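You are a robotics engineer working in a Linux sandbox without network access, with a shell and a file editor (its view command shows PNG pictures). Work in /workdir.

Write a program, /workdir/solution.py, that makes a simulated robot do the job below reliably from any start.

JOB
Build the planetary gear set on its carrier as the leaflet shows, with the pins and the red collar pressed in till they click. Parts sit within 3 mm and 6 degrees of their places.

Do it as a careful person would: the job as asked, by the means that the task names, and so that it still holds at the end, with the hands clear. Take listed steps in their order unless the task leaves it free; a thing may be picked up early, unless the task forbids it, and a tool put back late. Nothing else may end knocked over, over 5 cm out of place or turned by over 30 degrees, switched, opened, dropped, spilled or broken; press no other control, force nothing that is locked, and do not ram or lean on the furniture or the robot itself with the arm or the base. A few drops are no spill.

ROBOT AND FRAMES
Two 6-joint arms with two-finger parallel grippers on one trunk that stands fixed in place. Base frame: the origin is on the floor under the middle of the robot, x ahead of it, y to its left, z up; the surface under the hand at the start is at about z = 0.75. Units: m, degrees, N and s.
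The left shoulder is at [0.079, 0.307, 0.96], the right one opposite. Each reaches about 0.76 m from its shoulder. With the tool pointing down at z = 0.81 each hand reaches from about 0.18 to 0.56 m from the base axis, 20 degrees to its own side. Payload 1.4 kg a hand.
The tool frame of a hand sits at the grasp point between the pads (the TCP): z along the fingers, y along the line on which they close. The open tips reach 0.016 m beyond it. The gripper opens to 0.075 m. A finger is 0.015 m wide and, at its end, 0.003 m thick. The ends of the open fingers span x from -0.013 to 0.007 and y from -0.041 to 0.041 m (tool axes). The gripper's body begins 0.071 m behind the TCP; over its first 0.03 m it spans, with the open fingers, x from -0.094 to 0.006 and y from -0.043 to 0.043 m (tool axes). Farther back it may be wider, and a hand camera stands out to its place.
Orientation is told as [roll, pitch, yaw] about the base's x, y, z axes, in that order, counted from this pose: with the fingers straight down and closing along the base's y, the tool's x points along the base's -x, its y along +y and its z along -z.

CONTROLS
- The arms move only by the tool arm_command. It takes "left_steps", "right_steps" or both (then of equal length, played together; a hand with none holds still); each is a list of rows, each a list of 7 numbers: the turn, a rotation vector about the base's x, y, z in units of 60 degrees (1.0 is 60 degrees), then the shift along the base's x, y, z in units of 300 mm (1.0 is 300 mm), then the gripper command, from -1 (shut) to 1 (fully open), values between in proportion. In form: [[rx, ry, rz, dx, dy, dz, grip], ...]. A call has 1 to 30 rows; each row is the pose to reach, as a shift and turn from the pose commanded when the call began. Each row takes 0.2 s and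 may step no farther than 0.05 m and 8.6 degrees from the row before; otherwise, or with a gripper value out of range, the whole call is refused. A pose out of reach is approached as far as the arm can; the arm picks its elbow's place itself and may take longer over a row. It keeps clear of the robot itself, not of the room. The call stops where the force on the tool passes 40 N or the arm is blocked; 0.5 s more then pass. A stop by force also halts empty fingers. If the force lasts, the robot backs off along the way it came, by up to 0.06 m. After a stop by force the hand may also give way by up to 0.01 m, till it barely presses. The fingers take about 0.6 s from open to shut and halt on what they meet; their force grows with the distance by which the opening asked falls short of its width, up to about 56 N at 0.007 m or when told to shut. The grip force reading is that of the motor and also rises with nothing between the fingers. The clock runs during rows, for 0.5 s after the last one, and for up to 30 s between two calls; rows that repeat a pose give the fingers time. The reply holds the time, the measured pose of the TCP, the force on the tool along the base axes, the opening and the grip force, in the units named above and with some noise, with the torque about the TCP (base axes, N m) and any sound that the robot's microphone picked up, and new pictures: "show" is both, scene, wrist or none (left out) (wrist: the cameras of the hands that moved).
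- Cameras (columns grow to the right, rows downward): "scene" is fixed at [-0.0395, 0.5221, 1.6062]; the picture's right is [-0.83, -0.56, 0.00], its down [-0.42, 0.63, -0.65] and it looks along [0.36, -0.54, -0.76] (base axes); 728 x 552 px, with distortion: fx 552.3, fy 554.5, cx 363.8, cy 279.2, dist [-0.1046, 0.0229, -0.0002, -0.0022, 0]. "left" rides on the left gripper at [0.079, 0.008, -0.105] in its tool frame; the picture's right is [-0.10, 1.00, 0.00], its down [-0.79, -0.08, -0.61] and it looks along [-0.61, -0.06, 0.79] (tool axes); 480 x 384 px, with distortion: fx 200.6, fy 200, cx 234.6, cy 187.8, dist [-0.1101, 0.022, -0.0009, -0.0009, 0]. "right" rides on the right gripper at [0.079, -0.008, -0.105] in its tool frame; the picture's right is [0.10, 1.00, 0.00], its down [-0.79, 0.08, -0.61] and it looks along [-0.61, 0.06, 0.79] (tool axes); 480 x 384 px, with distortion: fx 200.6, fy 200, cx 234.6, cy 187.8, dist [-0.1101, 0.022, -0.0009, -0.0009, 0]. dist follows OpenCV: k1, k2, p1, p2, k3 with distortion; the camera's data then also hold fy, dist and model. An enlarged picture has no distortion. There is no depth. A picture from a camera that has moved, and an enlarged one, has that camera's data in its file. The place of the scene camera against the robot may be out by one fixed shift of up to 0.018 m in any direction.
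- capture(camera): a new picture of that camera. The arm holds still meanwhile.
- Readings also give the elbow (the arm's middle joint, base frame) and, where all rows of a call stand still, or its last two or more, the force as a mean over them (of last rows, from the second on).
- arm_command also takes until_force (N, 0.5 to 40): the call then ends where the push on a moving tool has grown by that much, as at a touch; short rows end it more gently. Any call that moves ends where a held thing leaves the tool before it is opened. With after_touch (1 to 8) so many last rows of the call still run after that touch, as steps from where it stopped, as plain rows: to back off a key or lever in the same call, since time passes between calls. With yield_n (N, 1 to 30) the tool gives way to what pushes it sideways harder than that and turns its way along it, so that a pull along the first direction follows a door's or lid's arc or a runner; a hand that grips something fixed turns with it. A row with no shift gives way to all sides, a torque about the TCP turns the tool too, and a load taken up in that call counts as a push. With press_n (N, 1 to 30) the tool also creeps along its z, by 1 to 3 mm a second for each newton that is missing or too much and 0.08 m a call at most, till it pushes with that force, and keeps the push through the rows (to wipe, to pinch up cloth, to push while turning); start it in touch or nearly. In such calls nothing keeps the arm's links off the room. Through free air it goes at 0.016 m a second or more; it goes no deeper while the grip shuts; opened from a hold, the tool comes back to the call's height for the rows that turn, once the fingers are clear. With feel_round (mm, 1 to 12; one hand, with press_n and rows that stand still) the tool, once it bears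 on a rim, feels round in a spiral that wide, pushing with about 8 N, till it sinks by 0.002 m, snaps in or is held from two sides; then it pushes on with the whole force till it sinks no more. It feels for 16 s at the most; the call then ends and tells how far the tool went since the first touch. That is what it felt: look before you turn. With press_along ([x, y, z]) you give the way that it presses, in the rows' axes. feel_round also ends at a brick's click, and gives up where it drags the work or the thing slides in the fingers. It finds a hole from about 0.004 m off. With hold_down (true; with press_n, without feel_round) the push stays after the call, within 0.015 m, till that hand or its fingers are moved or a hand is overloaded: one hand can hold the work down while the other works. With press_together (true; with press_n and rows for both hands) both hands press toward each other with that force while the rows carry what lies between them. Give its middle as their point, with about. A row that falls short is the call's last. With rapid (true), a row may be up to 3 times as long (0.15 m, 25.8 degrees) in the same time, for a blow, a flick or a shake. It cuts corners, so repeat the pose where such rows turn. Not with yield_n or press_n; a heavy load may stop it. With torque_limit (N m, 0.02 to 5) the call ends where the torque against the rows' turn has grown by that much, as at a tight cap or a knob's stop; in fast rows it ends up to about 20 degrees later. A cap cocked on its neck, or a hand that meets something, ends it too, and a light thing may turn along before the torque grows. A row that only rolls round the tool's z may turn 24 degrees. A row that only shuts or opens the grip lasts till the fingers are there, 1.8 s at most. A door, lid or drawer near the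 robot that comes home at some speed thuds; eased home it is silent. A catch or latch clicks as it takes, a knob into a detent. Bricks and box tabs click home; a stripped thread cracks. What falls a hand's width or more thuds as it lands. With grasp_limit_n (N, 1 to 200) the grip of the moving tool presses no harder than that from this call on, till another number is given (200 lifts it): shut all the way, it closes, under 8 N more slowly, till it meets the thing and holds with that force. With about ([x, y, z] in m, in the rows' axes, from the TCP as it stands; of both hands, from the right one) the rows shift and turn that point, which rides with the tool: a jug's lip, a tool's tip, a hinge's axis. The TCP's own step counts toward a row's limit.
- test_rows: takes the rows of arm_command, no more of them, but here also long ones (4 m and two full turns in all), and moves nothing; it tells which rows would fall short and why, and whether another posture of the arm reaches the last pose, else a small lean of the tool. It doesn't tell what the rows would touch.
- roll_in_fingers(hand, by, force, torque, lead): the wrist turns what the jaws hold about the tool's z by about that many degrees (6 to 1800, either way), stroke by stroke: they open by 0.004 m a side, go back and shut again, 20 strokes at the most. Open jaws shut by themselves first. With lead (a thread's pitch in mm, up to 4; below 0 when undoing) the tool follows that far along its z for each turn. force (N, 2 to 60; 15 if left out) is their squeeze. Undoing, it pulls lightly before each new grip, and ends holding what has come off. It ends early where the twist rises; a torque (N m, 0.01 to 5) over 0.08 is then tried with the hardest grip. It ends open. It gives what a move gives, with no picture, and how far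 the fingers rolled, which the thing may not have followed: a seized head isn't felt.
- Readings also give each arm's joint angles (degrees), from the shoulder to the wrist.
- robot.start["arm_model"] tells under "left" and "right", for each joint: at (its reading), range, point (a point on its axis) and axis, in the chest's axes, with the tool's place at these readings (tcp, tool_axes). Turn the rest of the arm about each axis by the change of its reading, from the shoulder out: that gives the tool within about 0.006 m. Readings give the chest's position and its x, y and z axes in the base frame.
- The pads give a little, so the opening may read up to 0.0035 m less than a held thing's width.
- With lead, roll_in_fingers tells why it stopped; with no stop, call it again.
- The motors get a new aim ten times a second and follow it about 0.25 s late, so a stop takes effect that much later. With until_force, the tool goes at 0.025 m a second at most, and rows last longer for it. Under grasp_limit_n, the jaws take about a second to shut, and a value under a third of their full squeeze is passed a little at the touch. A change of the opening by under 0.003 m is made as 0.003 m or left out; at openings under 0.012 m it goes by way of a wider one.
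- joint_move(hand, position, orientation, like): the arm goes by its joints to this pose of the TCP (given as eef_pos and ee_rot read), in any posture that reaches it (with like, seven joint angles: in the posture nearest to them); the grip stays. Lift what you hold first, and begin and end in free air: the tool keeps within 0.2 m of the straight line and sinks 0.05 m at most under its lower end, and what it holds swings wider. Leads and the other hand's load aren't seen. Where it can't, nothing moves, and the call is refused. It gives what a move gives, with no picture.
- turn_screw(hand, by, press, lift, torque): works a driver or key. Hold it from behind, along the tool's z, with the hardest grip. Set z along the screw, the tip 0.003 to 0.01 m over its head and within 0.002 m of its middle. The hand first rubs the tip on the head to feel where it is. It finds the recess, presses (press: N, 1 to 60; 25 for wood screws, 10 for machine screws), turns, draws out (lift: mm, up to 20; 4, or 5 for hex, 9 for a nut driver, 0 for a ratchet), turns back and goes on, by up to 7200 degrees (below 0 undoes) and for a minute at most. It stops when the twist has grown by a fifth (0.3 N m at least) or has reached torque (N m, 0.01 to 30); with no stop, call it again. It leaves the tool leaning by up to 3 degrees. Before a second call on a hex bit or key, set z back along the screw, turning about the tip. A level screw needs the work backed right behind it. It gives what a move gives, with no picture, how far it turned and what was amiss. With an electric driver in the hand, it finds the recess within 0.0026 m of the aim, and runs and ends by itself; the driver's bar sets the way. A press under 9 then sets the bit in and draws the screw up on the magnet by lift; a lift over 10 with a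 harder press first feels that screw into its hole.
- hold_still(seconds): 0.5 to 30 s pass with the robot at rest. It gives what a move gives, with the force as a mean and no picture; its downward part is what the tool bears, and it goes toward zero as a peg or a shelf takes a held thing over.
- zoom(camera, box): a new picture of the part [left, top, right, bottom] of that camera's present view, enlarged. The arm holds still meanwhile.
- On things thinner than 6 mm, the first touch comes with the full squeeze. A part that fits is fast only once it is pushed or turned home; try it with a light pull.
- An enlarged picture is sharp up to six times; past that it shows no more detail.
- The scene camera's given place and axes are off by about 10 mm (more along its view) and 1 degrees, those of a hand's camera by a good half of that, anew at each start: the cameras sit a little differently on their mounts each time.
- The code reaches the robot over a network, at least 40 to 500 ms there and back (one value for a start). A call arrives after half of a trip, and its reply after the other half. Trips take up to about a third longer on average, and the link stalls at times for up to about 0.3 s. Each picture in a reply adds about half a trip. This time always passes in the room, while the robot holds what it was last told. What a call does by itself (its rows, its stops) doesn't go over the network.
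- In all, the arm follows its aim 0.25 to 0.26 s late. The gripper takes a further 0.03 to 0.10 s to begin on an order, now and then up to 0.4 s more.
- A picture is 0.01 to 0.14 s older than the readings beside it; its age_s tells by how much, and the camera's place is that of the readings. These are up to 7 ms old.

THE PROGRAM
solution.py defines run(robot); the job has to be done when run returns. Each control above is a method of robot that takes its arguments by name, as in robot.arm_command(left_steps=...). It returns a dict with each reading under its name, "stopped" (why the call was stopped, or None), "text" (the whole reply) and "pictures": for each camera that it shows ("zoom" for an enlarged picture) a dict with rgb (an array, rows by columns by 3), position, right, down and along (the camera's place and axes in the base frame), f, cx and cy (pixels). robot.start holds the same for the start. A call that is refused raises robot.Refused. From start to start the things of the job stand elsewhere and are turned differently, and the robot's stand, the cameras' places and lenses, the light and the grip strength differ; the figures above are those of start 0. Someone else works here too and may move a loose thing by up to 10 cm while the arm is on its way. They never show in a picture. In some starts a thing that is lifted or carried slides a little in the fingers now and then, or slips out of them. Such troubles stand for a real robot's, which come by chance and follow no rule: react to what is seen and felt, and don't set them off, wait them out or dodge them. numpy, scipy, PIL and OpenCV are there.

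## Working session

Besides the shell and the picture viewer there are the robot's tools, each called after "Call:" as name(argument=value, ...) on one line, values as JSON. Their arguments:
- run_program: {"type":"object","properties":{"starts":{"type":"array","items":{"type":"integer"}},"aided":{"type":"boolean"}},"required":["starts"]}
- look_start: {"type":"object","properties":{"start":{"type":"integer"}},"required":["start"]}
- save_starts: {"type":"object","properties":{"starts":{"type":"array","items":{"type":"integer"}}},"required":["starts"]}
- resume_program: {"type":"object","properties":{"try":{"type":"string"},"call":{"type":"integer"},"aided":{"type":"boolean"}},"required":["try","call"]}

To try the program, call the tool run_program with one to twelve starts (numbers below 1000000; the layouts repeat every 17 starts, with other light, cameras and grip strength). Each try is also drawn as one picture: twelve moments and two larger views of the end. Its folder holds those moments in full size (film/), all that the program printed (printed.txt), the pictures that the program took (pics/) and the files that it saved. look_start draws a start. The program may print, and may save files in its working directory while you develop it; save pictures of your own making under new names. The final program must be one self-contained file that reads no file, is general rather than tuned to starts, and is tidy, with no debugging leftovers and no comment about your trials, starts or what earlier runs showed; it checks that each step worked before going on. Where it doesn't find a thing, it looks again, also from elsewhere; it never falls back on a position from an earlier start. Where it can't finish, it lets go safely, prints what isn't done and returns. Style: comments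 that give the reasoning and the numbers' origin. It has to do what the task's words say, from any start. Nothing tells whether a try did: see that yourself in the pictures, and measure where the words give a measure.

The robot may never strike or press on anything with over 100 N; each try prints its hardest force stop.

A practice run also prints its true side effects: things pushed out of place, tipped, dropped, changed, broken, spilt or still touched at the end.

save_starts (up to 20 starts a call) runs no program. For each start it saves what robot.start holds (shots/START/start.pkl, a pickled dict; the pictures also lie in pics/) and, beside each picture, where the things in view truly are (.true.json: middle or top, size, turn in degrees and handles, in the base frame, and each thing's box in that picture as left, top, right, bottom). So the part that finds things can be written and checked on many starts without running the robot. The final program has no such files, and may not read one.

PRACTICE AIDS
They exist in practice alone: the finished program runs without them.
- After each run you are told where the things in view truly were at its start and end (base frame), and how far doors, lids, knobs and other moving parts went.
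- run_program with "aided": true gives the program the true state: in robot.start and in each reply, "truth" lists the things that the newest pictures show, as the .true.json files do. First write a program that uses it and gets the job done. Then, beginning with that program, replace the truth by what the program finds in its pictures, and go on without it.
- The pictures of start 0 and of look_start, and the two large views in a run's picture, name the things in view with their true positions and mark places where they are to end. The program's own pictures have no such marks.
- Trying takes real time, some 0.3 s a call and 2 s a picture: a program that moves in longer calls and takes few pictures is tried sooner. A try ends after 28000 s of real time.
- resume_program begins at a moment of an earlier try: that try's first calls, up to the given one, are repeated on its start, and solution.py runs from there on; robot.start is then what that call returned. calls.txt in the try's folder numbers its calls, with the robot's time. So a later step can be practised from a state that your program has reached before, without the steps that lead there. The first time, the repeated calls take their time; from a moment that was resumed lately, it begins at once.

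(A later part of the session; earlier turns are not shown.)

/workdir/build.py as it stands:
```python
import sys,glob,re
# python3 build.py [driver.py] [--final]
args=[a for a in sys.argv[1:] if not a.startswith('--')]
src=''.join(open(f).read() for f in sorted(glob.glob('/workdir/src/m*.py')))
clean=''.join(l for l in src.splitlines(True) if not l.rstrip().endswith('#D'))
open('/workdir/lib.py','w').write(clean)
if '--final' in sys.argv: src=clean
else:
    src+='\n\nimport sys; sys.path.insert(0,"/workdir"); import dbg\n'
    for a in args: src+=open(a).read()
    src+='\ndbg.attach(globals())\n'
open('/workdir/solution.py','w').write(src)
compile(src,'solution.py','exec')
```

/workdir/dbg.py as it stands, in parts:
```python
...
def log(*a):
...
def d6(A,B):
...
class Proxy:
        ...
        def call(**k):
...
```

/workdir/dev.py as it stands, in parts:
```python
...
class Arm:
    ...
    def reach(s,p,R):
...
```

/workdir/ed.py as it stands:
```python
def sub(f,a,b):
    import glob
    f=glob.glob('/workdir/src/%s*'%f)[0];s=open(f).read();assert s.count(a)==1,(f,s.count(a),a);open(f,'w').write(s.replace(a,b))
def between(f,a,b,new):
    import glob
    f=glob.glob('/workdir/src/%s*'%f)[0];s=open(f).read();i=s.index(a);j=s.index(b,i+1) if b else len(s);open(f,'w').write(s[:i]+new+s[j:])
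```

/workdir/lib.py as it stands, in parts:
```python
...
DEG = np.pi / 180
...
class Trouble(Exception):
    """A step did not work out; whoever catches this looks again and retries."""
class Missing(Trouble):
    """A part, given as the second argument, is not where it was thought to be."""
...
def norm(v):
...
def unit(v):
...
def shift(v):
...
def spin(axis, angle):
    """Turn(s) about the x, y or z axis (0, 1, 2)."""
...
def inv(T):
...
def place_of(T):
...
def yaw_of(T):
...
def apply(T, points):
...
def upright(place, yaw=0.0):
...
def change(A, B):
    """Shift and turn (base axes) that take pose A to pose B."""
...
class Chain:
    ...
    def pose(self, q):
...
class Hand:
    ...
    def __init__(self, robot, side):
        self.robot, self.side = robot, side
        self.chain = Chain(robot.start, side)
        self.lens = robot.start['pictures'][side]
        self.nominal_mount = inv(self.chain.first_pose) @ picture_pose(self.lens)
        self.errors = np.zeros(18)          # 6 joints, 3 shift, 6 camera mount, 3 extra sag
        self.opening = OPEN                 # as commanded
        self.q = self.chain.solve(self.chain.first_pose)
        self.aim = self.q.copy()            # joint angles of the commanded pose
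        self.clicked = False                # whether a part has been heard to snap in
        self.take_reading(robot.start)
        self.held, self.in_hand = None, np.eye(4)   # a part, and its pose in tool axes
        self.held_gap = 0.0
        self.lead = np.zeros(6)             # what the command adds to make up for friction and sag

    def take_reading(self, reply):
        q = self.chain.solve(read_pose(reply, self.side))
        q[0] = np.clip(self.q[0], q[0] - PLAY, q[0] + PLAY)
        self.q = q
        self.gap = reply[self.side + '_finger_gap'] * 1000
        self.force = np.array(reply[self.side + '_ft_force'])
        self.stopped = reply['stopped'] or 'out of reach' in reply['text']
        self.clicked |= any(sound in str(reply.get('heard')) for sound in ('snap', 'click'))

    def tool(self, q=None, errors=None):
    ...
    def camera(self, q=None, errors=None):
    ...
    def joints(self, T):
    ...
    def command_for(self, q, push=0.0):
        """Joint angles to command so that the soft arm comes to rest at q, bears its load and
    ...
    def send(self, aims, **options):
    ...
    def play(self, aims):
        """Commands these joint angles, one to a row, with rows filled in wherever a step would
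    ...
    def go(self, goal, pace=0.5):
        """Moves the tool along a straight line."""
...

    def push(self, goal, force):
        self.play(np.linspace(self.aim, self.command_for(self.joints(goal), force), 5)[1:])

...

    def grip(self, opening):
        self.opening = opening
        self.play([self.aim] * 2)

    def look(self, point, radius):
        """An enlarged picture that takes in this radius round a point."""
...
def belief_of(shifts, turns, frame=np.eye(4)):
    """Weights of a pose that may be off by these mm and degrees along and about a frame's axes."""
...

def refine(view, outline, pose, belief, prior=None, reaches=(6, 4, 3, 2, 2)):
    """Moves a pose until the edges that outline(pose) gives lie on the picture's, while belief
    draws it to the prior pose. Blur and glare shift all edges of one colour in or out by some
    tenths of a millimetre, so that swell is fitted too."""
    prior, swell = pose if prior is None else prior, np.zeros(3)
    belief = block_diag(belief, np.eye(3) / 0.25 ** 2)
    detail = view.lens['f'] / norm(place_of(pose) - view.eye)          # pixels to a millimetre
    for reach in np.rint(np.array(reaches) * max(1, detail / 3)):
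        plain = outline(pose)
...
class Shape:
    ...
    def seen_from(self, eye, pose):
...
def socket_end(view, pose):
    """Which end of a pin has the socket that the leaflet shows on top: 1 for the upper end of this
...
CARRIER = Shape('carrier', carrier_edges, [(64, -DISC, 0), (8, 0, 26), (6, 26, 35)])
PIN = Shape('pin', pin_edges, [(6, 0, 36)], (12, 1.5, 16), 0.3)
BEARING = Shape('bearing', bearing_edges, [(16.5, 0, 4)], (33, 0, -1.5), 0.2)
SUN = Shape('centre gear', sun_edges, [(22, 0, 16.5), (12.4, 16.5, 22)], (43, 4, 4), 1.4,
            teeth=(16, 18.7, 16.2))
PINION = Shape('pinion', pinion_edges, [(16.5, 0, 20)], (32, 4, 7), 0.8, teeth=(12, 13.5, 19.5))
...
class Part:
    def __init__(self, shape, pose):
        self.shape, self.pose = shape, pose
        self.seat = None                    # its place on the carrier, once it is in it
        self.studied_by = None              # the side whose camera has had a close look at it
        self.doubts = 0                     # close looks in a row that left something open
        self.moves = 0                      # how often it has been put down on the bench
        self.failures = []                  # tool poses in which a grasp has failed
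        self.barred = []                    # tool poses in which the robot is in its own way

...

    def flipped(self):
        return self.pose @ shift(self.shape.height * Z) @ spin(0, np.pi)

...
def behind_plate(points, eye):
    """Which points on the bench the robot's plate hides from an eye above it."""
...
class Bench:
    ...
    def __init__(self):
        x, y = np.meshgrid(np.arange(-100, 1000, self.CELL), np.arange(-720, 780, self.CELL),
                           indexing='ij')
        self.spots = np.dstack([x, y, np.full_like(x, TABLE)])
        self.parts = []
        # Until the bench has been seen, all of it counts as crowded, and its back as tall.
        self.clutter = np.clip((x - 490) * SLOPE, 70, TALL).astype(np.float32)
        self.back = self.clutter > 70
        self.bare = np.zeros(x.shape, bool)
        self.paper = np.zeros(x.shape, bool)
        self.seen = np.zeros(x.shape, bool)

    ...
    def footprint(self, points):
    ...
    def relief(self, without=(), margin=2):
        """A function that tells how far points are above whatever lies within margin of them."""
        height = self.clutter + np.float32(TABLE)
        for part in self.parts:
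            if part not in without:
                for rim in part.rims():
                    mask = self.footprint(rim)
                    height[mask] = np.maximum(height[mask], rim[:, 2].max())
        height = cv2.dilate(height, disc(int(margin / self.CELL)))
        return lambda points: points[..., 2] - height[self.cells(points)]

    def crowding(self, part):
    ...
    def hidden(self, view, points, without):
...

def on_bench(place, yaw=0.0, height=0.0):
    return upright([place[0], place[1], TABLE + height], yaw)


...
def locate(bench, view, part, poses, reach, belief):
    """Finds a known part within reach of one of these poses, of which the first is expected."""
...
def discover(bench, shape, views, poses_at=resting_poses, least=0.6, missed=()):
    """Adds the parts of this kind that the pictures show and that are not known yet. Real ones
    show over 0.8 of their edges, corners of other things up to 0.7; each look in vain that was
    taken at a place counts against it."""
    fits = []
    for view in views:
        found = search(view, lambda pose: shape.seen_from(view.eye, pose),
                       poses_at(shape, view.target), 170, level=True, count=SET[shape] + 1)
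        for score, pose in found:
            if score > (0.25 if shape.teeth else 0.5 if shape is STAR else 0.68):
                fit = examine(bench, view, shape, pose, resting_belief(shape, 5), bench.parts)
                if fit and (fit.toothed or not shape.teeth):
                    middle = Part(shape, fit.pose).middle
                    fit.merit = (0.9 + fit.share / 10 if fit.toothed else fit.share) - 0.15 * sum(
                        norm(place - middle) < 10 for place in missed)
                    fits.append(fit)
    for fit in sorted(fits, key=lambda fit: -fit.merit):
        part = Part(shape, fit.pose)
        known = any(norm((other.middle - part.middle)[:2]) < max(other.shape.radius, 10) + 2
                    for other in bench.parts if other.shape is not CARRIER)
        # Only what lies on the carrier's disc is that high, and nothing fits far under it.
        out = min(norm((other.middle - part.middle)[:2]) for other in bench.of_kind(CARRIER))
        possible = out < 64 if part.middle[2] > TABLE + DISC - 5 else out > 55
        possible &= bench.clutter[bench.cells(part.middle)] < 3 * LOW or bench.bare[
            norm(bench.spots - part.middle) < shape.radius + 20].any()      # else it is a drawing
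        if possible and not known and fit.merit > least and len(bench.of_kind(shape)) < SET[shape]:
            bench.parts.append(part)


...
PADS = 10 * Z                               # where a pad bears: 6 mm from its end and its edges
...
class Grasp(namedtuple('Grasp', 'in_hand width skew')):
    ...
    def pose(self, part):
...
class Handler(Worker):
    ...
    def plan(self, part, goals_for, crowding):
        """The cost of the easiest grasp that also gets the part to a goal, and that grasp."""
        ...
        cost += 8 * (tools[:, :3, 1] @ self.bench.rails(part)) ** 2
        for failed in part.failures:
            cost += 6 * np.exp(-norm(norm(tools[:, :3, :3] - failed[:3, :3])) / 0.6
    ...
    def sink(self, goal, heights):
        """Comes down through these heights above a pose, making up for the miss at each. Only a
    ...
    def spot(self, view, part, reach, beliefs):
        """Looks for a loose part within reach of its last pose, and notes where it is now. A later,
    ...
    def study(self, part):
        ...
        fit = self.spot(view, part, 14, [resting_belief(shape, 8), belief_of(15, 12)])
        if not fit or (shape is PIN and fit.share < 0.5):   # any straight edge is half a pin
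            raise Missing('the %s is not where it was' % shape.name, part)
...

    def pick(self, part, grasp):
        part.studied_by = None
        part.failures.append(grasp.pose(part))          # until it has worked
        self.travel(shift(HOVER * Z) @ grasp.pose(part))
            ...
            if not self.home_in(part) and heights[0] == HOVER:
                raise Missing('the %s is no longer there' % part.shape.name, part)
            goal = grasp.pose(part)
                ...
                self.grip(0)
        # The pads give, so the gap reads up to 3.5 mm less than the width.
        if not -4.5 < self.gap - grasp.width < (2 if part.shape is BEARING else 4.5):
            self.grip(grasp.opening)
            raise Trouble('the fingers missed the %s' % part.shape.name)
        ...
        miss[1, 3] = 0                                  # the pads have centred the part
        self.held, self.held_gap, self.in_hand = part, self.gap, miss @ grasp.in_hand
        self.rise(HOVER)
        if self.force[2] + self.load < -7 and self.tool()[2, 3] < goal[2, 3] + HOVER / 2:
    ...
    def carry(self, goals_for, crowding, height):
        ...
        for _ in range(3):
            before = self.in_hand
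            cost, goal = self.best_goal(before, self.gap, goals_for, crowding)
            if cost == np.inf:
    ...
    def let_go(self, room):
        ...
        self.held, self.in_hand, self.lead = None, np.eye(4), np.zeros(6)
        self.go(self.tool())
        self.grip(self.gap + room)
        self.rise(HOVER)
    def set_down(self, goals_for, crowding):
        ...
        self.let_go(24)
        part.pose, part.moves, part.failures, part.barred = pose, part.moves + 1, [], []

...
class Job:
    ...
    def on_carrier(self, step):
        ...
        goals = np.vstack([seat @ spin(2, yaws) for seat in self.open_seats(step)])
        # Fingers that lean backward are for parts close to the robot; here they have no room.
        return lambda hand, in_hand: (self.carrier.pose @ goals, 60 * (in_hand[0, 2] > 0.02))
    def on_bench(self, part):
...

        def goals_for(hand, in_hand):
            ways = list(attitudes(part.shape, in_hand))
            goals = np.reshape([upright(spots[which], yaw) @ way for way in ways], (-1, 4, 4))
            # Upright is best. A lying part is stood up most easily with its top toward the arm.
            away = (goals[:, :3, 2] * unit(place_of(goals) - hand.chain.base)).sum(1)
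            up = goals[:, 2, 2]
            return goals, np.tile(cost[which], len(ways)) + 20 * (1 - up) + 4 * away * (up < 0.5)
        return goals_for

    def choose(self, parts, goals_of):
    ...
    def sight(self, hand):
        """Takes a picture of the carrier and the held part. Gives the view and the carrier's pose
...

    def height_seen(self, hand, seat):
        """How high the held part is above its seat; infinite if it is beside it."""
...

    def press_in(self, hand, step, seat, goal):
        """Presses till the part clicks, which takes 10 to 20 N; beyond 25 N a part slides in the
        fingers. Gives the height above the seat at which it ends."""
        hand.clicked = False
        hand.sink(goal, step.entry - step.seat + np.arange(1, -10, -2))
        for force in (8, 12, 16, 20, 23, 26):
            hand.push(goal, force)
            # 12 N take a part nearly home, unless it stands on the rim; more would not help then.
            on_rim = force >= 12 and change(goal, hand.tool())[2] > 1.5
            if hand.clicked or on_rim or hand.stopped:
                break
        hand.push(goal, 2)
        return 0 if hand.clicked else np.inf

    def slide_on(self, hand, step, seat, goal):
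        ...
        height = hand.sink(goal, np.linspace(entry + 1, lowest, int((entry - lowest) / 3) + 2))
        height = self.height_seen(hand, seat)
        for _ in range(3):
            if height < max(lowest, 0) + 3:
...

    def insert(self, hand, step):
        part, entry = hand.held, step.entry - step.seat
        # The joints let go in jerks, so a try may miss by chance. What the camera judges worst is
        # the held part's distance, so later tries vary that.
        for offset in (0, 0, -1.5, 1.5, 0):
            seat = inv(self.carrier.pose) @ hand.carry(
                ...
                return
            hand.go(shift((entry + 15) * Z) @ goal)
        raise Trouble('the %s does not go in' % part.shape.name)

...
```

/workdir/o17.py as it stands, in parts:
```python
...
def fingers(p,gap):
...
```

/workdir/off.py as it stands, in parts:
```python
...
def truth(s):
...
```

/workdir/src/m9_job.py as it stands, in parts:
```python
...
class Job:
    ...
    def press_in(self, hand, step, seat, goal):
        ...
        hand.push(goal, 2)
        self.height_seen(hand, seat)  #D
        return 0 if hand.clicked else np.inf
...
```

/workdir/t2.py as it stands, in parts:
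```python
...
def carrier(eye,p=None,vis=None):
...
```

Call:
run_program(starts=[3], aided=true)

```text
start 3: the program ran to its end; ended at 217 s after 85 calls; force stops 0; side effects: none; picture: runs/035_start3/film.png
truly, at the start (base frame, m): needle thrust bearing middle [0.455, -0.038, 0.764], turned -90.0 degrees; centre gear middle [0.482, -0.24, 0.761], turned 109.0 degrees; planet pinion middle [0.482, -0.145, 0.76], turned -86.0 degrees; planet pinion middle [0.564, 0.153, 0.76], turned -134.0 degrees; planet pinion middle [0.592, 0.412, 0.76], turned 5.0 degrees; planet pinion middle [0.761, 0.317, 0.76], turned 169.0 degrees; ring gear middle [0.639, -0.211, 0.76], turned -6.0 degrees; star plate middle [0.455, 0.056, 0.764], turned -45.0 degrees; pinion pin middle [0.399, 0.218, 0.756], turned -161.0 degrees; pinion pin middle [0.588, 0.29, 0.756], turned 32.0 degrees; pinion pin middle [0.54, -0.123, 0.756], turned -137.0 degrees; pinion pin middle [0.471, 0.394, 0.756], turned 89.0 degrees; lock collar middle [0.507, -0.311, 0.756], turned 117.0 degrees; planet carrier middle [0.61, 0.02, 0.786], turned -90.0 degrees; bore plug middle [0.46, 0.454, 0.76], turned -90.0 degrees
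truly, at the end (base frame, m): needle thrust bearing middle [0.455, -0.038, 0.764], turned -90.0 degrees; centre gear middle [0.482, -0.24, 0.761], turned 109.0 degrees; planet pinion middle [0.482, -0.145, 0.76], turned -86.0 degrees; planet pinion middle [0.564, 0.153, 0.76], turned -134.0 degrees; planet pinion middle [0.588, 0.41, 0.76], turned 0.0 degrees; planet pinion middle [0.761, 0.317, 0.76], turned 169.0 degrees; ring gear middle [0.639, -0.211, 0.76], turned -6.0 degrees; star plate middle [0.455, 0.056, 0.764], turned -45.0 degrees; pinion pin middle [0.399, 0.218, 0.756], turned -161.0 degrees; pinion pin middle [0.588, 0.29, 0.756], turned 32.0 degrees; pinion pin middle [0.54, -0.123, 0.756], turned -137.0 degrees; pinion pin middle [0.471, 0.394, 0.756], turned 89.0 degrees; lock collar middle [0.507, -0.311, 0.756], turned 117.0 degrees; flange nut middle [0.615, 0.505, 0.755], turned -90.0 degrees; retaining bar middle [0.535, 0.535, 0.764], turned -90.0 degrees; flange nut middle [0.615, 0.57, 0.755], turned -90.0 degrees
 est-aim [-19.2 -20.1 -25.3  -0.9   1.2  -0.1] z 756.4 None
feel t 174.8 q-aim [ 3.8 -2.7  8.4  1.9 -3.7  2.1] F [ -2.4   1.1   7.3 -30.   20.  -30. ] est-aim [-21.1 -19.1 -29.6  -0.7   2.4   1. ] z 756.5 None
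up t 177.6 q-aim [-13.5 -17.3 -24.5   0.2   0.3   0.3] F [  0.    0.6  -0.6  10.  -30.   60. ] est-aim [-11.3 -22.2 -21.9  -0.4  -0.2  -0.6] z 796.1 None
back t 179.8 q-aim [-12.1 -17.8 -15.3   0.3  -0.3   0.1] F [ -0.9  -0.7   1.2  40.  -10.    0. ] est-aim [-12.3 -14.7 -18.3   0.6  -0.3   0.5] z 785.3 None
time_s: 180.9 | left_eef_pos: [0.6215, 0.4191, 0.8237] | left_ee_rot: [0.3, -35.5, 9.9] | left_ft_force: [-2.4, -0.4, -1.6] | left_torque: [0.03, -0.04, 0.03] | left_finger_gap: 0.0 | left_finger_force: 41.1 | left_joint angles: [-12.1, 52.5, 0.0, 68.7, 23.2, 89.1, -1.8] | left_elbow: [0.2839, 0.3479, 1.1211] | right
abs up t 180.9 q-aim [-0.3 -2.8 -1.   0.2  0.2 -0.1] F [ -2.4  -0.4  -1.6  30.  -40.   30. ] est-aim [21.2  0.1 21.6  1.2 -5.5 -0.4] z 819.0 None
down t 182.7 q-aim [ 1.6 -1.9  3.1  0.3 -0.1 -0. ] F [  0.4   0.2   1.7 -40.   30.   30. ] est-aim [-8.4 -4.7 -9.6 -0.2  2.6 -0.3] z 803.1 None
touch t 201.6 q-aim [ 1.2  0.5  9.9  0.3 -0.1  0. ] F [ -0.9  -0.7   3.8 -20.   20.   40. ] est-aim [-12.    1.2  -9.3   0.3   3.    0.2] z 757.6 None
feel t 212.3 q-aim [13.4 -1.9  9.2  0.4 -2.   0. ] F [-0.8  0.2  6.3  0.  60.  50. ] est-aim [-14.9 -11.3 -28.6  -1.4   4.7  -0.6] z 756.6 None
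time_s: 213.3 | left_eef_pos: [0.6361, 0.4183, 0.7629] | left_ee_rot: [0.1, -37.8, 9.9] | left_ft_force: [-1.0, -0.5, -0.1] | left_torque: [0.05, -0.03, -0.02] | left_finger_gap: 0.0 | left_finger_force: 41.4 | left_joint angles: [-11.8, 60.2, 0.0, 69.7, 12.3, 88.9, -1.5] | left_elbow: [0.304, 0.3509, 1.0909] | right
abs here t 213.3 q-aim [ 0.3  0.1  1.3  0.  -0.1  0. ] F [ -1.   -0.5  -0.1  50.  -30.  -20. ] est-aim [ 6.6  3.2  7.2  0.4 -1.7  0.4] z 757.8 None
time_s: 214.4 | left_eef_pos: [0.6233, 0.4194, 0.8223] | left_ee_rot: [0.1, -35.8, 10.0] | left_ft_force: [1.4, -0.3, -0.7] | left_torque: [-0.01, -0.06, 0.04] | left_finger_gap: 0.0 | left_finger_force: 40.7 | left_joint angles: [-12.2, 52.9, 0.0, 68.4, 22.9, 88.8, -1.8] | left_elbow: [0.2851, 0.349, 1.1191] | right
abs up t 214.4 q-aim [ 1.5 -2.5 -2.4  0.1 -0.1 -0.1] F [  1.4  -0.3  -0.7 -10.  -60.   40. ] est-aim [-6.   0.1 -5.1  0.4  1.6  0.1] z 817.6 None
high t 216.6 q-aim [-1.3 -3.3 -6.1 -0.1  0.7 -0.1] F [ -0.4  -0.7  -0.8  30.  -40.  -50. ] est-aim [ 2.6  2.5  0.5  0.6 -0.7  0.7] z 894.0 None
```

```bash
cd /workdir && grep -v "^time_s" runs/035_start3/printed.txt | sed 's/ F \[.*est-aim.*\] z/ z/' | cut -c1-140
```

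```text
free t 9.8 q-aim [ 0.5  0.9  2.3  0.  -0.2 -0.2] z 802.3 None
abs same t 10.8 q-aim [ 0.5  0.9  2.3  0.  -0.2 -0.2] z 802.3 None
up20 t 12.6 q-aim [-2.  -0.8 -2.5 -0.2  0.2 -0.1] z 817.5 None
down t 14.4 q-aim [ 0.1  0.6  2.8  0.  -0.2 -0. ] z 802.8 None
touch t 36.5 q-aim [ 1.   0.6  1.1 -0.1 -0.1 -0.2] z 743.1 None
feel t 46.2 q-aim [0. 0. 0. 0. 0. 0.] z 678.3 stopped in row 3 (left hand): it sank and bears again, or is held from two sides; the commande
still t 47.4 q-aim [-0.1  0.1 -0.1  0.   0.   0. ] z 678.2 None
feel t 58.4 q-aim [-14.6  -1.2 -79.4  -0.3  -8.   -0.6] z 598.4 None
up t 65.0 q-aim [-16.   -0.1 -83.   -0.2  -7.8  -0.7] z 737.4 None
back t 68.8 q-aim [-15.9  -0.5 -82.2  -0.3  -8.1  -0.7] z 718.1 None
abs up t 69.9 q-aim [-1.7  0.6 -2.5 -0.1 -0.   0.1] z 817.5 None
down t 71.7 q-aim [-0.8  1.2  1.8 -0.1 -0.  -0.1] z 801.8 None
touch t 93.7 q-aim [ 1.9  0.6  0.9  0.1 -0.1 -0.2] z 743.4 None
feel t 104.0 q-aim [0. 0. 0. 0. 0. 0.] z 678.5 stopped in row 3 (left hand): it sank and bears again, or is held from two sides; the command
abs here t 104.9 q-aim [0. 0. 0. 0. 0. 0.] z 678.5 None
abs up t 106.2 q-aim [-0.5  0.7 -2.1 -0.2 -0.3  0.1] z 817.9 None
high t 108.4 q-aim [-2.  -0.9 -3.2 -0.5  0.1  0.1] z 896.8 None
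free t 116.0 q-aim [-0.   1.7  3.7  0.  -0.2 -0.2] z 803.7 None
abs same t 116.9 q-aim [-0.1  1.7  3.6  0.  -0.2 -0.2] z 803.6 None
up20 t 118.7 q-aim [-3.2  0.8 -7.  -0.1  0.6 -0.2] z 813.1 None
down t 120.5 q-aim [-0.2  1.3  5.9  0.  -0.3 -0.2] z 805.9 None
touch t 139.3 q-aim [ 2.1 -1.5  9.6  0.  -0.4 -0.3] z 757.6 None
feel t 156.7 q-aim [ 3.3 -2.4  8.6  2.  -4.4  1.5] z 756.7 None
still t 157.9 q-aim [ 3.3 -2.9  8.3  1.9 -4.3  1.3] z 756.4 None
feel t 174.8 q-aim [ 3.8 -2.7  8.4  1.9 -3.7  2.1] z 756.5 None
up t 177.6 q-aim [-13.5 -17.3 -24.5   0.2   0.3   0.3] z 796.1 None
back t 179.8 q-aim [-12.1 -17.8 -15.3   0.3  -0.3   0.1] z 785.3 None
abs up t 180.9 q-aim [-0.3 -2.8 -1.   0.2  0.2 -0.1] z 819.0 None
down t 182.7 q-aim [ 1.6 -1.9  3.1  0.3 -0.1 -0. ] z 803.1 None
touch t 201.6 q-aim [ 1.2  0.5  9.9  0.3 -0.1  0. ] z 757.6 None
feel t 212.3 q-aim [13.4 -1.9  9.2  0.4 -2.   0. ] z 756.6 None
abs here t 213.3 q-aim [ 0.3  0.1  1.3  0.  -0.1  0. ] z 757.8 None
abs up t 214.4 q-aim [ 1.5 -2.5 -2.4  0.1 -0.1 -0.1] z 817.6 None
high t 216.6 q-aim [-1.3 -3.3 -6.1 -0.1  0.7 -0.1] z 894.0 None
```

```bash
cd /workdir && cat > o33.py <<'EOF'
import glob,re,sys,numpy as np,collections
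# study shares for pins by true tilt
rows=[]
for f in sorted(glob.glob('runs/%s*/log.txt'%sys.argv[1])):
    for l in open(f):
        w=l.split()
        if len(w)>3 and w[1]=='spot' and w[2]=='pin':
            b=re.findall(r'\[([^\]]*)\]',l);m=[float(x) for x in b[0].split()]
            if len(m)==2 and len(b)>=4:
                mid=np.array(b[2].split(),float);t=np.array(b[3].split(),float)
                rows.append((mid[2]>763,t[2]>763,max(m),np.linalg.norm(mid-t),f.split('/')[1],w[0]))
for a in (0,1):
  for b in (0,1):
    r=sorted(x[2:] for x in rows if x[0]==a and x[1]==b)
    print('est stands',a,'true stands',b,len(r),[(x[0],round(x[1],1),x[2][4:],x[3]) for x in r[:7]], np.percentile([x[0] for x in r],[10,50]) if r else '')
EOF
python3 o33.py 03
```

```text
est stands 0 true stands 0 249 [(3.0, np.float64(25.4), 'start28', '401'), (3.3, np.float64(12.3), 'start28', '863'), (3.8, np.float64(12.5), 'start28', '581'), (4.2, np.float64(12.7), 'start28', '384'), (4.2, np.float64(86.1), 'start9', '1146'), (4.2, np.float64(86.5), 'start9', '1603'), (4.3, np.float64(3.0), 'start9', '449')] [6.9 9.3]
est stands 0 true stands 1 3 [(4.2, np.float64(74.4), 'start28', '771'), (4.2, np.float64(74.6), 'start28', '493'), (4.8, np.float64(76.3), 'start28', '953')] [4.2 4.2]
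est stands 1 true stands 0 1 [(6.0, np.float64(13.7), 'start20', '1353')] [6. 6.]
est stands 1 true stands 1 103 [(5.9, np.float64(3.2), 'start7', '340'), (7.0, np.float64(2.8), 'start7', '313'), (7.4, np.float64(4.1), 'start9', '140'), (7.5, np.float64(1.4), 'start7', '182'), (7.5, np.float64(3.0), 'start7', '146'), (7.5, np.float64(5.0), 'start9', '302'), (7.5, np.float64(5.1), 'start9', '228')] [7.7 8.3]
```

```bash
cd /workdir && rm -rf src_bak5 && cp -r src src_bak5 && cat > e40.py <<'EOF'
from ed import *
# 1, 2: push and relax
between('m2',"    def push(self, goal, force):","    def grip(self",'''    def relax(self):
        """After a search or a stop, the robot's command is not known. A move by the joints to where
        the arm already is sets it anew, and takes the push off."""
        stopped, self.lead = self.stopped, np.zeros(6)
        self.aim = self.command_for(self.q)
        T = self.chain.pose(self.aim) @ spin(1, np.pi)
        angles = np.arctan2(T[2, 1], T[2, 2]), -np.arcsin(T[2, 0]), np.arctan2(T[1, 0], T[0, 0])
        with suppress(self.robot.Refused):
            self.take_reading(self.robot.joint_move(
                hand=self.side, position=(place_of(T) / 1000).tolist(),
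                orientation=np.degrees(angles).tolist(), like=self.posture))
        self.stopped = stopped

    def push(self, goal, force):
        """Pushes down with this force for a moment. The robot takes an arm that ends a call far
        behind its command for blocked, so the push eases off within the same call."""
        forces = [*np.linspace(3, force, 5)[1:], force - 0.2, force / 2, 3, 3]
        self.play([self.command_for(self.joints(goal), force) for force in forces])
        if self.stopped:
            self.relax()

    def feel_in(self, force):
        """Has the robot feel round on a rim, and then push down till nothing sinks any more."""
        self.send([self.aim] * 3, press_n=force, feel_round=4, press_along=[0, 0, -1])
        dbg.log('FEEL', [v for k, v in dbg.P.last.items() if 'first touch' in k])  #D
        self.relax()

''')
sub('m2',"        self.q = q\n","        self.q, self.posture = q, reply[self.side + '_joint angles']\n")
sub('m2',"        self.held_gap = 0.0\n","        self.held_gap, self.taken = 0.0, np.eye(4)  # the opening and that pose as it was taken\n")
between('m9',"        for force in (8, 12, 16, 20, 23, 26):","        self.height_seen(hand, seat)  #D",'''        for force in (8, 12, 16, 20, 23, 26):
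            hand.push(goal, force)
            dbg.log('push', force, dbg.d6(goal, hand.tool()), hand.force, hand.clicked)  #D
            # 12 N take a part well in, unless it stands on the rim; more would not help then.
            on_rim = force >= 12 and change(goal, hand.tool())[2] > entry - 2.5
            if hand.clicked or on_rim or hand.stopped:
                break
''')
sub('m9',"""        hand.clicked = False
        hand.sink(goal, step.entry - step.seat + np.arange(1, -10, -2))
""","""        hand.clicked, entry = False, step.entry - step.seat
        hand.sink(goal, entry + np.arange(1, -10, -2))
""")
# feel only where it can help
between('m9',"    def height_seen(self","    def press_in",'''    def height_seen(self, hand, step, seat):
        """How high the held part is above its seat; infinite if it is beside it, or stands on its
        guide farther off than the chamfers reach."""
        miss = change(self.sight(hand)[1] @ seat, hand.held.pose)
        dbg.log('miss', miss[:3], miss[3:] / DEG, dbg.truth(hand.held.middle))  #D
        on_top = miss[2] > step.entry - step.seat - 0.5
        return miss[2] if norm(miss[:2]) < (2 if on_top else 7) else np.inf

''')
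sub('m9',"        self.height_seen(hand, seat)  #D","        self.height_seen(hand, step, seat)  #D")
between('m9',"        height = self.height_seen(hand, seat)\n","    def insert",'''        height = self.height_seen(hand, step, seat)
        for _ in range(3):
            if not max(lowest, 0) + 3 < height < np.inf:
                break
            hand.feel_in(5)
            before, height = height, self.height_seen(hand, step, seat)
            if height > before - 2:
                break
        return height

''')
# 4: offsets
sub('m9',"""        # the held part's distance, so later tries vary that.
        for offset in (0, 0, -1.5, 1.5, 0):""","""        # the held part's distance, so later tries vary that; mostly inward, because a stretched arm
        # slides outward on what it touches.
        for offset in (-0.5, -2, 1, -3.5, -0.5):""")
sub('m9',"            hand.go(shift((entry + 15) * Z) @ goal)\n","            hand.go(shift((entry + 21) * Z) @ goal)\n")
# 5: steep leans
between('m9',"        # Fingers that lean backward","    def on_bench",'''
        def goals_for(hand, in_hand):
            # Fingers that lean backward are for parts close to the robot; here they have no room.
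            # Beyond 40 degrees the camera sees part and carrier edge on.
            lean = -np.arcsin(in_hand[0, 2]) / DEG
            return self.carrier.pose @ goals, 60 * (lean < -1) + 6 * max(0, lean - 41)
        return goals_for

''')
# 3: distance
sub('m3',"def refine(view,",'''def keeping_distance(belief, ray):
    """The same belief, for a thing whose apparent size is not to be trusted: it only takes the
    likeliest place on the line of sight."""
    normal = np.r_[unit(belief[:3, :3] @ ray), 0, 0, 0]
    return belief + np.outer(normal, normal) / 0.1 ** 2


def refine(view,''')
sub('m4',"        self.doubts = 0  ","        self.sighted = Z                    # the way from it to the camera at that look\n        self.doubts = 0  ")
sub('m4',"""        self.failures = []                  # tool poses in which a grasp has failed
""","")
sub('m5',"        self.parts = []\n","        self.parts = []\n        self.failures = []                  # tool poses in which a grasp has failed\n")
sub('m8',"for failed in part.failures:","for failed in self.bench.failures:")
sub('m8',"        part.failures.append(grasp.pose(part))          # until it has worked","        self.bench.failures.append(grasp.pose(part))    # until it has worked")
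sub('m8',"part.pose, part.moves, part.failures, part.barred = pose, part.moves + 1, [], []","part.pose, part.moves, part.barred = pose, part.moves + 1, []")
sub('m8',"        self.go(self.tool())\n        self.grip(self.gap + room)","        self.bench.failures.pop()\n        self.go(self.tool())\n        self.grip(self.gap + room)")
sub('m8',"raise Missing('the %s is no longer there' % part.shape.name, part)","raise Trouble('the %s does not show between the fingers' % part.shape.name)")
between('m8',"        if not fit or (shape is PIN and fit.share < 0.5)","    def pick(",'''        # Any straight edge is half a pin, and a lying pin is more than half a standing one.
        weak = fit and shape is PIN and fit.share < (0.5 if part.lies else 0.65)
        if weak and part.doubts < 2:
            return
        if weak or not fit:
            raise Missing('the %s is not where it was' % shape.name, part)
        end = socket_end(view, part.pose) if shape is PIN else 1
        if end < 0:
            part.pose = part.flipped()
        if end or part.doubts > 2:
            part.studied_by, part.sighted, part.doubts = self.side, unit(view.eye - part.middle), 0

    def home_in(self, part):
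        """Looks at a part from between the fingers; False if it should show but doesn't. The part
        is taken to be where this line of sight and that of the close look come together."""
        eye = place_of(self.camera())
        if behind_plate(part.middle - part.shape.size / 2 * X, eye):
            return True
        view = self.look(part.middle, part.shape.size + 14)
        points = apply(part.pose, part.shape.seen_from(eye, part.pose)[:, :3])
        belief = belief_of(1.2, [1, 1, 5])
        belief[:3, :3] -= 0.8 * belief[0, 0] * np.outer(part.sighted, part.sighted)
        return (self.bench.hidden(view, points, [part]).mean() > 0.6
                or bool(self.spot(view, part, 9, [keeping_distance(belief, eye - part.middle)])))

    def measure(self, view, swings=(0,), needed=0.0):
        """Finds the held part in a picture, and notes how it sits in the fingers. It may have swung
        between the pads by about one of these angles (degrees)."""
        part, pads = self.held, view.tool @ shift(PADS)
        shape, part.pose = part.shape, view.tool @ self.in_hand
        ray = unit(view.eye - apply(part.pose, shape.height * Z))
        if shape is not PIN and abs(ray @ part.pose[:3, 2]) < 0.1:      # edge on, no face shows
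            return None
        # The smaller a part, the less its apparent size tells about its distance.
        facing = upright(np.zeros(3), yaw_of(view.tool))
        belief = belief_of([shape.radius / 20, 1.5, 1.5], [3, 3, 8], facing)
        if shape in (PIN, PINION):
            belief = keeping_distance(belief, ray)
        poses = pads @ spin(1, np.array(swings) * DEG) @ shift(-PADS) @ self.taken
        fits = [locate(self.bench, view, part, [pose], 8, belief) for pose in poses]
        fits = [fit for fit in fits if fit and fit.support > needed]
        fit = max(fits, key=lambda fit: fit.agree.sum(), default=None)
        dbg.log('held', len(swings), fit and fit.support, fit and dbg.d6(view.tool @ self.in_hand, fit.pose), self.gap, dbg.truth(place_of(poses[0])))  #D
        if fit:
            self.in_hand, part.pose = inv(view.tool) @ fit.pose, fit.pose
        return fit

''')
sub('m8',"""        # The pads give, so the gap reads up to 3.5 mm less than the width.
        if not -4.5 < self.gap - grasp.width < (2 if part.shape is BEARING else 4.5):
""","""        # The pads give, so the gap reads up to 3.5 mm less than the width; on teeth, which are
        # reckoned with that, a smaller gap means a hold on one tooth only.
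        least = -2 if part.shape in (SUN, PINION) else -4.5
        if not least < self.gap - grasp.width < (2 if part.shape is BEARING else 4.5):
""")
sub('m8',"        self.held, self.held_gap, self.in_hand = part, self.gap, miss @ grasp.in_hand\n","        self.held, self.held_gap = part, self.gap\n        self.taken = self.in_hand = miss @ grasp.in_hand\n")
sub('m8',"            before = self.in_hand\n","            self.taken = before = self.in_hand\n")
# 6: hollow
sub('m7',"""        known = any(norm((other.middle - part.middle)[:2]) < max(other.shape.radius, 10) + 2
                    for other in bench.parts if other.shape is not CARRIER)
""","""        known = any(part.clashes(other) for other in bench.parts if other.shape is not CARRIER)
""")
sub('m4',"    def flipped(self):",'''    def clashes(self, other):
        """Whether this part's middle is in the other part, unless one lies inside the other."""
        apart = norm((other.middle - self.middle)[:2])
        small, large = sorted((self.shape, other.shape), key=lambda shape: shape.radius)
        return large.hollow - small.radius + 2 < apart < max(other.shape.radius, 10) + 2

    def flipped(self):''')
sub('m5',"""                    mask = self.footprint(rim)
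""","""                    mask = self.footprint(rim)
                    if part.shape.hollow:
                        inner = part.shape.hollow / part.shape.radius
                        mask &= ~self.footprint(part.middle + inner * (rim - part.middle))
""")
EOF
python3 e40.py && sed -i "s/HK=.*//" dbg.py && python3 build.py && python3 -c "import lib" && grep -n "failures" src/* dbg.py off.py | head -20
```

```text
src/m5_bench.py:50:        self.failures = []                  # tool poses in which a grasp has failed
src/m8_handling.py:104:        for failed in self.bench.failures:
src/m8_handling.py:214:        self.bench.failures.append(grasp.pose(part))    # until it has worked
src/m8_handling.py:276:        self.bench.failures.pop()
```

Call:
run_program(starts=[3,20,9,12,0,5], aided=true)

```text
start 3: the program ran to its end; ended at 2087 s after 1098 calls; force stops 0; side effects: none; picture: runs/036_start3/film.png
truly, at the start (base frame, m): needle thrust bearing middle [0.455, -0.038, 0.764], turned -90.0 degrees; centre gear middle [0.482, -0.24, 0.761], turned 109.0 degrees; planet pinion middle [0.482, -0.145, 0.76], turned -86.0 degrees; planet pinion middle [0.564, 0.153, 0.76], turned -134.0 degrees; planet pinion middle [0.592, 0.412, 0.76], turned 5.0 degrees; planet pinion middle [0.761, 0.317, 0.76], turned 169.0 degrees; ring gear middle [0.639, -0.211, 0.76], turned -6.0 degrees; star plate middle [0.455, 0.056, 0.764], turned -45.0 degrees; pinion pin middle [0.399, 0.218, 0.756], turned -161.0 degrees; pinion pin middle [0.588, 0.29, 0.756], turned 32.0 degrees; pinion pin middle [0.54, -0.123, 0.756], turned -137.0 degrees; pinion pin middle [0.471, 0.394, 0.756], turned 89.0 degrees; lock collar middle [0.507, -0.311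, 0.756], turned 117.0 degrees; planet carrier middle [0.61, 0.02, 0.786], turned -90.0 degrees; bore plug middle [0.46, 0.454, 0.76], turned -90.0 degrees
truly, at the end (base frame, m): needle thrust bearing middle [0.611, 0.021, 0.784], turned -177.0 degrees; centre gear middle [0.611, 0.021, 0.797], turned 133.0 degrees; planet pinion middle [0.611, -0.014, 0.792], turned -87.0 degrees; planet pinion middle [0.576, 0.02, 0.792], turned -118.0 degrees; planet pinion middle [0.61, 0.055, 0.792], turned -56.0 degrees; planet pinion middle [0.646, 0.021, 0.792], turned 154.0 degrees; ring gear middle [0.61, 0.021, 0.792], turned 1.0 degrees; star plate middle [0.611, 0.02, 0.804], turned -90.0 degrees; pinion pin middle [0.646, 0.021, 0.792], turned 119.0 degrees; pinion pin middle [0.611, 0.055, 0.792], turned 108.0 degrees; pinion pin middle [0.611, -0.014, 0.792], turned 158.0 degrees; pinion pin middle [0.576, 0.02, 0.792], turned 52.0 degrees; lock collar middle [0.61, 0.021, 0.814], turned -125.0 degrees; bore plug middle [0.46, 0.454, 0.76], turned -90.0 degrees; bore plug middle [0.46, 0.506, 0.76], turned -90.0 degrees; bore plug middle [0.46, 0.558, 0.76], turned -90.0 degrees
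The gear set is built.

start 20: the program ran to its end; ended at 1931 s after 1205 calls; force stops 0; side effects: none; picture: runs/036_start20/film.png
truly, at the start (base frame, m): needle thrust bearing middle [0.455, -0.038, 0.764], turned -90.0 degrees; centre gear middle [0.482, -0.24, 0.761], turned 109.0 degrees; planet pinion middle [0.482, -0.145, 0.76], turned -86.0 degrees; planet pinion middle [0.564, 0.153, 0.76], turned -134.0 degrees; planet pinion middle [0.592, 0.412, 0.76], turned 5.0 degrees; planet pinion middle [0.761, 0.317, 0.76], turned 169.0 degrees; ring gear middle [0.639, -0.211, 0.76], turned -6.0 degrees; star plate middle [0.455, 0.056, 0.764], turned -45.0 degrees; pinion pin middle [0.399, 0.218, 0.756], turned -161.0 degrees; pinion pin middle [0.588, 0.29, 0.756], turned 32.0 degrees; pinion pin middle [0.54, -0.123, 0.756], turned -137.0 degrees; pinion pin middle [0.471, 0.394, 0.756], turned 89.0 degrees; lock collar middle [0.507, -0.311, 0.756], turned 117.0 degrees; bore plug middle [0.46, 0.454, 0.76], turned -90.0 degrees; bore plug middle [0.46, 0.506, 0.76], turned -90.0 degrees; bore plug middle [0.46, 0.558, 0.76], turned -90.0 degrees
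truly, at the end (base frame, m): needle thrust bearing middle [0.455, -0.038, 0.764], turned -90.0 degrees; centre gear middle [0.482, -0.24, 0.761], turned 109.0 degrees; planet pinion middle [0.482, -0.145, 0.76], turned -86.0 degrees; planet pinion middle [0.562, 0.152, 0.76], turned -135.0 degrees; planet pinion middle [0.592, 0.412, 0.76], turned 5.0 degrees; planet pinion middle [0.761, 0.317, 0.76], turned 169.0 degrees; ring gear middle [0.641, -0.211, 0.76], turned -7.0 degrees; star plate middle [0.455, 0.056, 0.764], turned -45.0 degrees; pinion pin middle [0.545, 0.31, 0.756], turned -12.0 degrees; pinion pin middle [0.61, 0.055, 0.792], turned 96.0 degrees; pinion pin middle [0.611, -0.015, 0.792], turned -98.0 degrees; pinion pin middle [0.575, 0.019, 0.792], turned 128.0 degrees; lock collar middle [0.507, -0.311, 0.756], turned 117.0 degrees; bore plug middle [0.46, 0.454, 0.76], turned -90.0 degrees; bore plug middle [0.46, 0.506, 0.76], turned -90.0 degrees; bore plug middle [0.46, 0.558, 0.76], turned -90.0 degrees
Stopped: the pin cannot be put down as it is held
Not in place: pin (1), bearing (1), centre gear (1), pinion (4), ring gear (1), star plate (1), collar (1)

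start 9: the program ran to its end; ended at 4198 s after 1915 calls; force stops 0; side effects: planet gear2 on the floor; picture: runs/036_start9/film.png
truly, at the start (base frame, m): needle thrust bearing middle [0.394, -0.147, 0.764], turned -95.0 degrees; centre gear middle [0.444, -0.313, 0.761], turned 164.0 degrees; planet pinion middle [0.51, 0.016, 0.76], turned 98.0 degrees; planet pinion middle [0.364, 0.073, 0.76], turned -1.0 degrees; planet pinion middle [0.362, 0.276, 0.76], turned 34.0 degrees; planet pinion middle [0.571, 0.059, 0.76], turned 35.0 degrees; ring gear middle [0.574, -0.348, 0.76], turned -93.0 degrees; star plate middle [0.405, -0.044, 0.764], turned -45.0 degrees; pinion pin middle [0.742, 0.137, 0.756], turned -46.0 degrees; pinion pin middle [0.591, 0.19, 0.756], turned 164.0 degrees; pinion pin middle [0.357, 0.168, 0.756], turned 119.0 degrees; pinion pin middle [0.395, -0.219, 0.756], turned 86.0 degrees; lock collar middle [0.595, -0.208, 0.756], turned -170.0 degrees; bore plug middle [0.41, 0.406, 0.76], turned -90.0 degrees; bore plug middle [0.41, 0.458, 0.76], turned -90.0 degrees; bore plug middle [0.41, 0.354, 0.76], turned -90.0 degrees
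truly, at the end (base frame, m): needle thrust bearing middle [0.561, -0.08, 0.784], turned -132.0 degrees; centre gear middle [0.56, -0.08, 0.797], turned -156.0 degrees; planet pinion middle [0.525, -0.08, 0.792], turned 56.0 degrees; planet pinion middle [0.56, -0.116, 0.792], turned 86.0 degrees; planet pinion middle [1.035, -1.628, 0.017], turned -69.0 degrees; planet pinion middle [0.596, -0.08, 0.792], turned -3.0 degrees; ring gear middle [0.579, -0.348, 0.76], turned -93.0 degrees; star plate middle [0.405, -0.044, 0.764], turned -45.0 degrees; pinion pin middle [0.561, -0.045, 0.792], turned -131.0 degrees; pinion pin middle [0.525, -0.08, 0.792], turned 57.0 degrees; pinion pin middle [0.596, -0.08, 0.792], turned 42.0 degrees; pinion pin middle [0.56, -0.115, 0.792], turned 106.0 degrees; lock collar middle [0.595, -0.208, 0.756], turned -170.0 degrees; bore plug middle [0.41, 0.458, 0.76], turned -90.0 degrees; bore plug middle [0.41, 0.406, 0.76], turned -90.0 degrees; bore plug middle [0.41, 0.51, 0.76], turned -90.0 degrees
Stopped: a pinion cannot be found
Not in place: pinion (1), ring gear (1), star plate (1), collar (1)

start 12: the program ran to its end; ended at 1908 s after 1198 calls; force stops 0; side effects: none; picture: runs/036_start12/film.png
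truly, at the start (base frame, m): needle thrust bearing middle [0.355, -0.038, 0.764], turned -90.0 degrees; centre gear middle [0.322, -0.188, 0.761], turned 62.0 degrees; planet pinion middle [0.296, 0.208, 0.76], turned 137.0 degrees; planet pinion middle [0.506, 0.221, 0.76], turned 164.0 degrees; planet pinion middle [0.733, 0.185, 0.76], turned -52.0 degrees; planet pinion middle [0.304, 0.386, 0.76], turned 177.0 degrees; ring gear middle [0.441, -0.217, 0.76], turned -93.0 degrees; star plate middle [0.355, 0.056, 0.764], turned -45.0 degrees; pinion pin middle [0.441, 0.32, 0.756], turned -48.0 degrees; pinion pin middle [0.4, 0.39, 0.756], turned 57.0 degrees; pinion pin middle [0.314, 0.15, 0.756], turned 111.0 degrees; pinion pin middle [0.319, 0.339, 0.756], turned -155.0 degrees; lock collar middle [0.554, -0.122, 0.756], turned -135.0 degrees; planet carrier middle [0.51, 0.02, 0.786], turned -90.0 degrees; bore plug middle [0.36, 0.454, 0.76], turned -90.0 degrees; bore plug middle [0.36, 0.506, 0.76], turned -90.0 degrees
truly, at the end (base frame, m): needle thrust bearing middle [0.509, 0.02, 0.784], turned -123.0 degrees; centre gear middle [0.51, 0.02, 0.797], turned 67.0 degrees; planet pinion middle [0.545, 0.02, 0.792], turned -180.0 degrees; planet pinion middle [0.475, 0.02, 0.792], turned 180.0 degrees; planet pinion middle [0.51, -0.015, 0.792], turned -121.0 degrees; planet pinion middle [0.51, 0.055, 0.792], turned 123.0 degrees; ring gear middle [0.509, 0.02, 0.792], turned -63.0 degrees; star plate middle [0.51, 0.02, 0.804], turned -89.0 degrees; pinion pin middle [0.509, 0.055, 0.792], turned 60.0 degrees; pinion pin middle [0.545, 0.021, 0.792], turned 73.0 degrees; pinion pin middle [0.475, 0.02, 0.792], turned 78.0 degrees; pinion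 pin middle [0.51, -0.015, 0.792], turned 24.0 degrees; lock collar middle [0.51, 0.02, 0.814], turned -112.0 degrees; bore plug middle [0.36, 0.454, 0.76], turned -90.0 degrees; bore plug middle [0.36, 0.506, 0.76], turned -90.0 degrees; bore plug middle [0.36, 0.558, 0.76], turned -90.0 degrees
The gear set is built.

start 0: the program ran to its end; ended at 2147 s after 1047 calls; force stops 0; side effects: none; picture: runs/036_start0/film.png
truly, at the start (base frame, m): needle thrust bearing middle [0.265, -0.146, 0.764], turned -87.0 degrees; centre gear middle [0.274, -0.222, 0.761], turned -169.0 degrees; planet pinion middle [0.48, -0.207, 0.76], turned 22.0 degrees; planet pinion middle [0.237, 0.288, 0.76], turned -148.0 degrees; planet pinion middle [0.362, 0.046, 0.76], turned -115.0 degrees; planet pinion middle [0.427, 0.078, 0.76], turned 78.0 degrees; ring gear middle [0.374, -0.367, 0.76], turned -45.0 degrees; star plate middle [0.255, -0.044, 0.764], turned -45.0 degrees; pinion pin middle [0.483, 0.216, 0.756], turned -58.0 degrees; pinion pin middle [0.543, 0.215, 0.756], turned -12.0 degrees; pinion pin middle [0.467, 0.307, 0.756], turned 168.0 degrees; pinion pin middle [0.191, -0.232, 0.756], turned -40.0 degrees; lock collar middle [0.204, -0.386, 0.756], turned 17.0 degrees; retaining bar middle [0.335, 0.435, 0.764], turned -90.0 degrees; bore plug middle [0.26, 0.406, 0.76], turned -90.0 degrees; bore plug middle [0.26, 0.458, 0.76], turned -90.0 degrees
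truly, at the end (base frame, m): needle thrust bearing middle [0.41, -0.08, 0.784], turned -59.0 degrees; centre gear middle [0.41, -0.08, 0.797], turned -66.0 degrees; planet pinion middle [0.376, -0.08, 0.792], turned -1.0 degrees; planet pinion middle [0.445, -0.08, 0.792], turned 117.0 degrees; planet pinion middle [0.41, -0.115, 0.792], turned -92.0 degrees; planet pinion middle [0.41, -0.046, 0.792], turned 27.0 degrees; ring gear middle [0.411, -0.081, 0.792], turned 8.0 degrees; star plate middle [0.411, -0.08, 0.804], turned 0.0 degrees; pinion pin middle [0.445, -0.08, 0.792], turned -4.0 degrees; pinion pin middle [0.376, -0.08, 0.792], turned 57.0 degrees; pinion pin middle [0.41, -0.046, 0.792], turned -61.0 degrees; pinion pin middle [0.41, -0.115, 0.792], turned -35.0 degrees; lock collar middle [0.41, -0.08, 0.814], turned 60.0 degrees; retaining bar middle [0.335, 0.435, 0.764], turned -90.0 degrees; bore plug middle [0.26, 0.406, 0.76], turned -90.0 degrees; bore plug middle [0.26, 0.458, 0.76], turned -90.0 degrees
The gear set is built.

start 5: the program ran to its end; ended at 2294 s after 1128 calls; force stops 0; side effects: none; picture: runs/036_start5/film.png
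truly, at the start (base frame, m): needle thrust bearing middle [0.415, 0.005, 0.764], turned -87.0 degrees; centre gear middle [0.411, -0.209, 0.761], turned -42.0 degrees; planet pinion middle [0.572, 0.335, 0.76], turned -104.0 degrees; planet pinion middle [0.561, 0.23, 0.76], turned -80.0 degrees; planet pinion middle [0.502, 0.288, 0.76], turned 112.0 degrees; planet pinion middle [0.38, 0.264, 0.76], turned 17.0 degrees; ring gear middle [0.555, -0.201, 0.76], turned -145.0 degrees; star plate middle [0.405, 0.106, 0.764], turned -45.0 degrees; pinion pin middle [0.767, 0.296, 0.756], turned 158.0 degrees; pinion pin middle [0.556, 0.461, 0.756], turned -51.0 degrees; pinion pin middle [0.471, 0.367, 0.756], turned 133.0 degrees; pinion pin middle [0.354, 0.351, 0.756], turned -177.0 degrees; lock collar middle [0.485, -0.068, 0.756], turned 123.0 degrees; planet carrier middle [0.56, 0.07, 0.786], turned -90.0 degrees; bore plug middle [0.41, 0.504, 0.76], turned -90.0 degrees; bore plug middle [0.41, 0.556, 0.76], turned -90.0 degrees
truly, at the end (base frame, m): needle thrust bearing middle [0.56, 0.07, 0.784], turned -62.0 degrees; centre gear middle [0.56, 0.07, 0.797], turned 2.0 degrees; planet pinion middle [0.595, 0.069, 0.792], turned -124.0 degrees; planet pinion middle [0.56, 0.104, 0.792], turned -151.0 degrees; planet pinion middle [0.525, 0.07, 0.792], turned 117.0 degrees; planet pinion middle [0.56, 0.035, 0.792], turned -64.0 degrees; ring gear middle [0.559, 0.069, 0.792], turned -136.0 degrees; star plate middle [0.56, 0.07, 0.804], turned -90.0 degrees; pinion pin middle [0.595, 0.069, 0.792], turned 90.0 degrees; pinion pin middle [0.525, 0.07, 0.792], turned 104.0 degrees; pinion pin middle [0.56, 0.035, 0.792], turned -58.0 degrees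; pinion pin middle [0.56, 0.105, 0.792], turned 78.0 degrees; lock collar middle [0.56, 0.07, 0.814], turned 141.0 degrees; bore plug middle [0.41, 0.504, 0.76], turned -90.0 degrees; bore plug middle [0.41, 0.556, 0.76], turned -90.0 degrees; bore plug middle [0.41, 0.608, 0.76], turned -90.0 degrees
The gear set is built.
```

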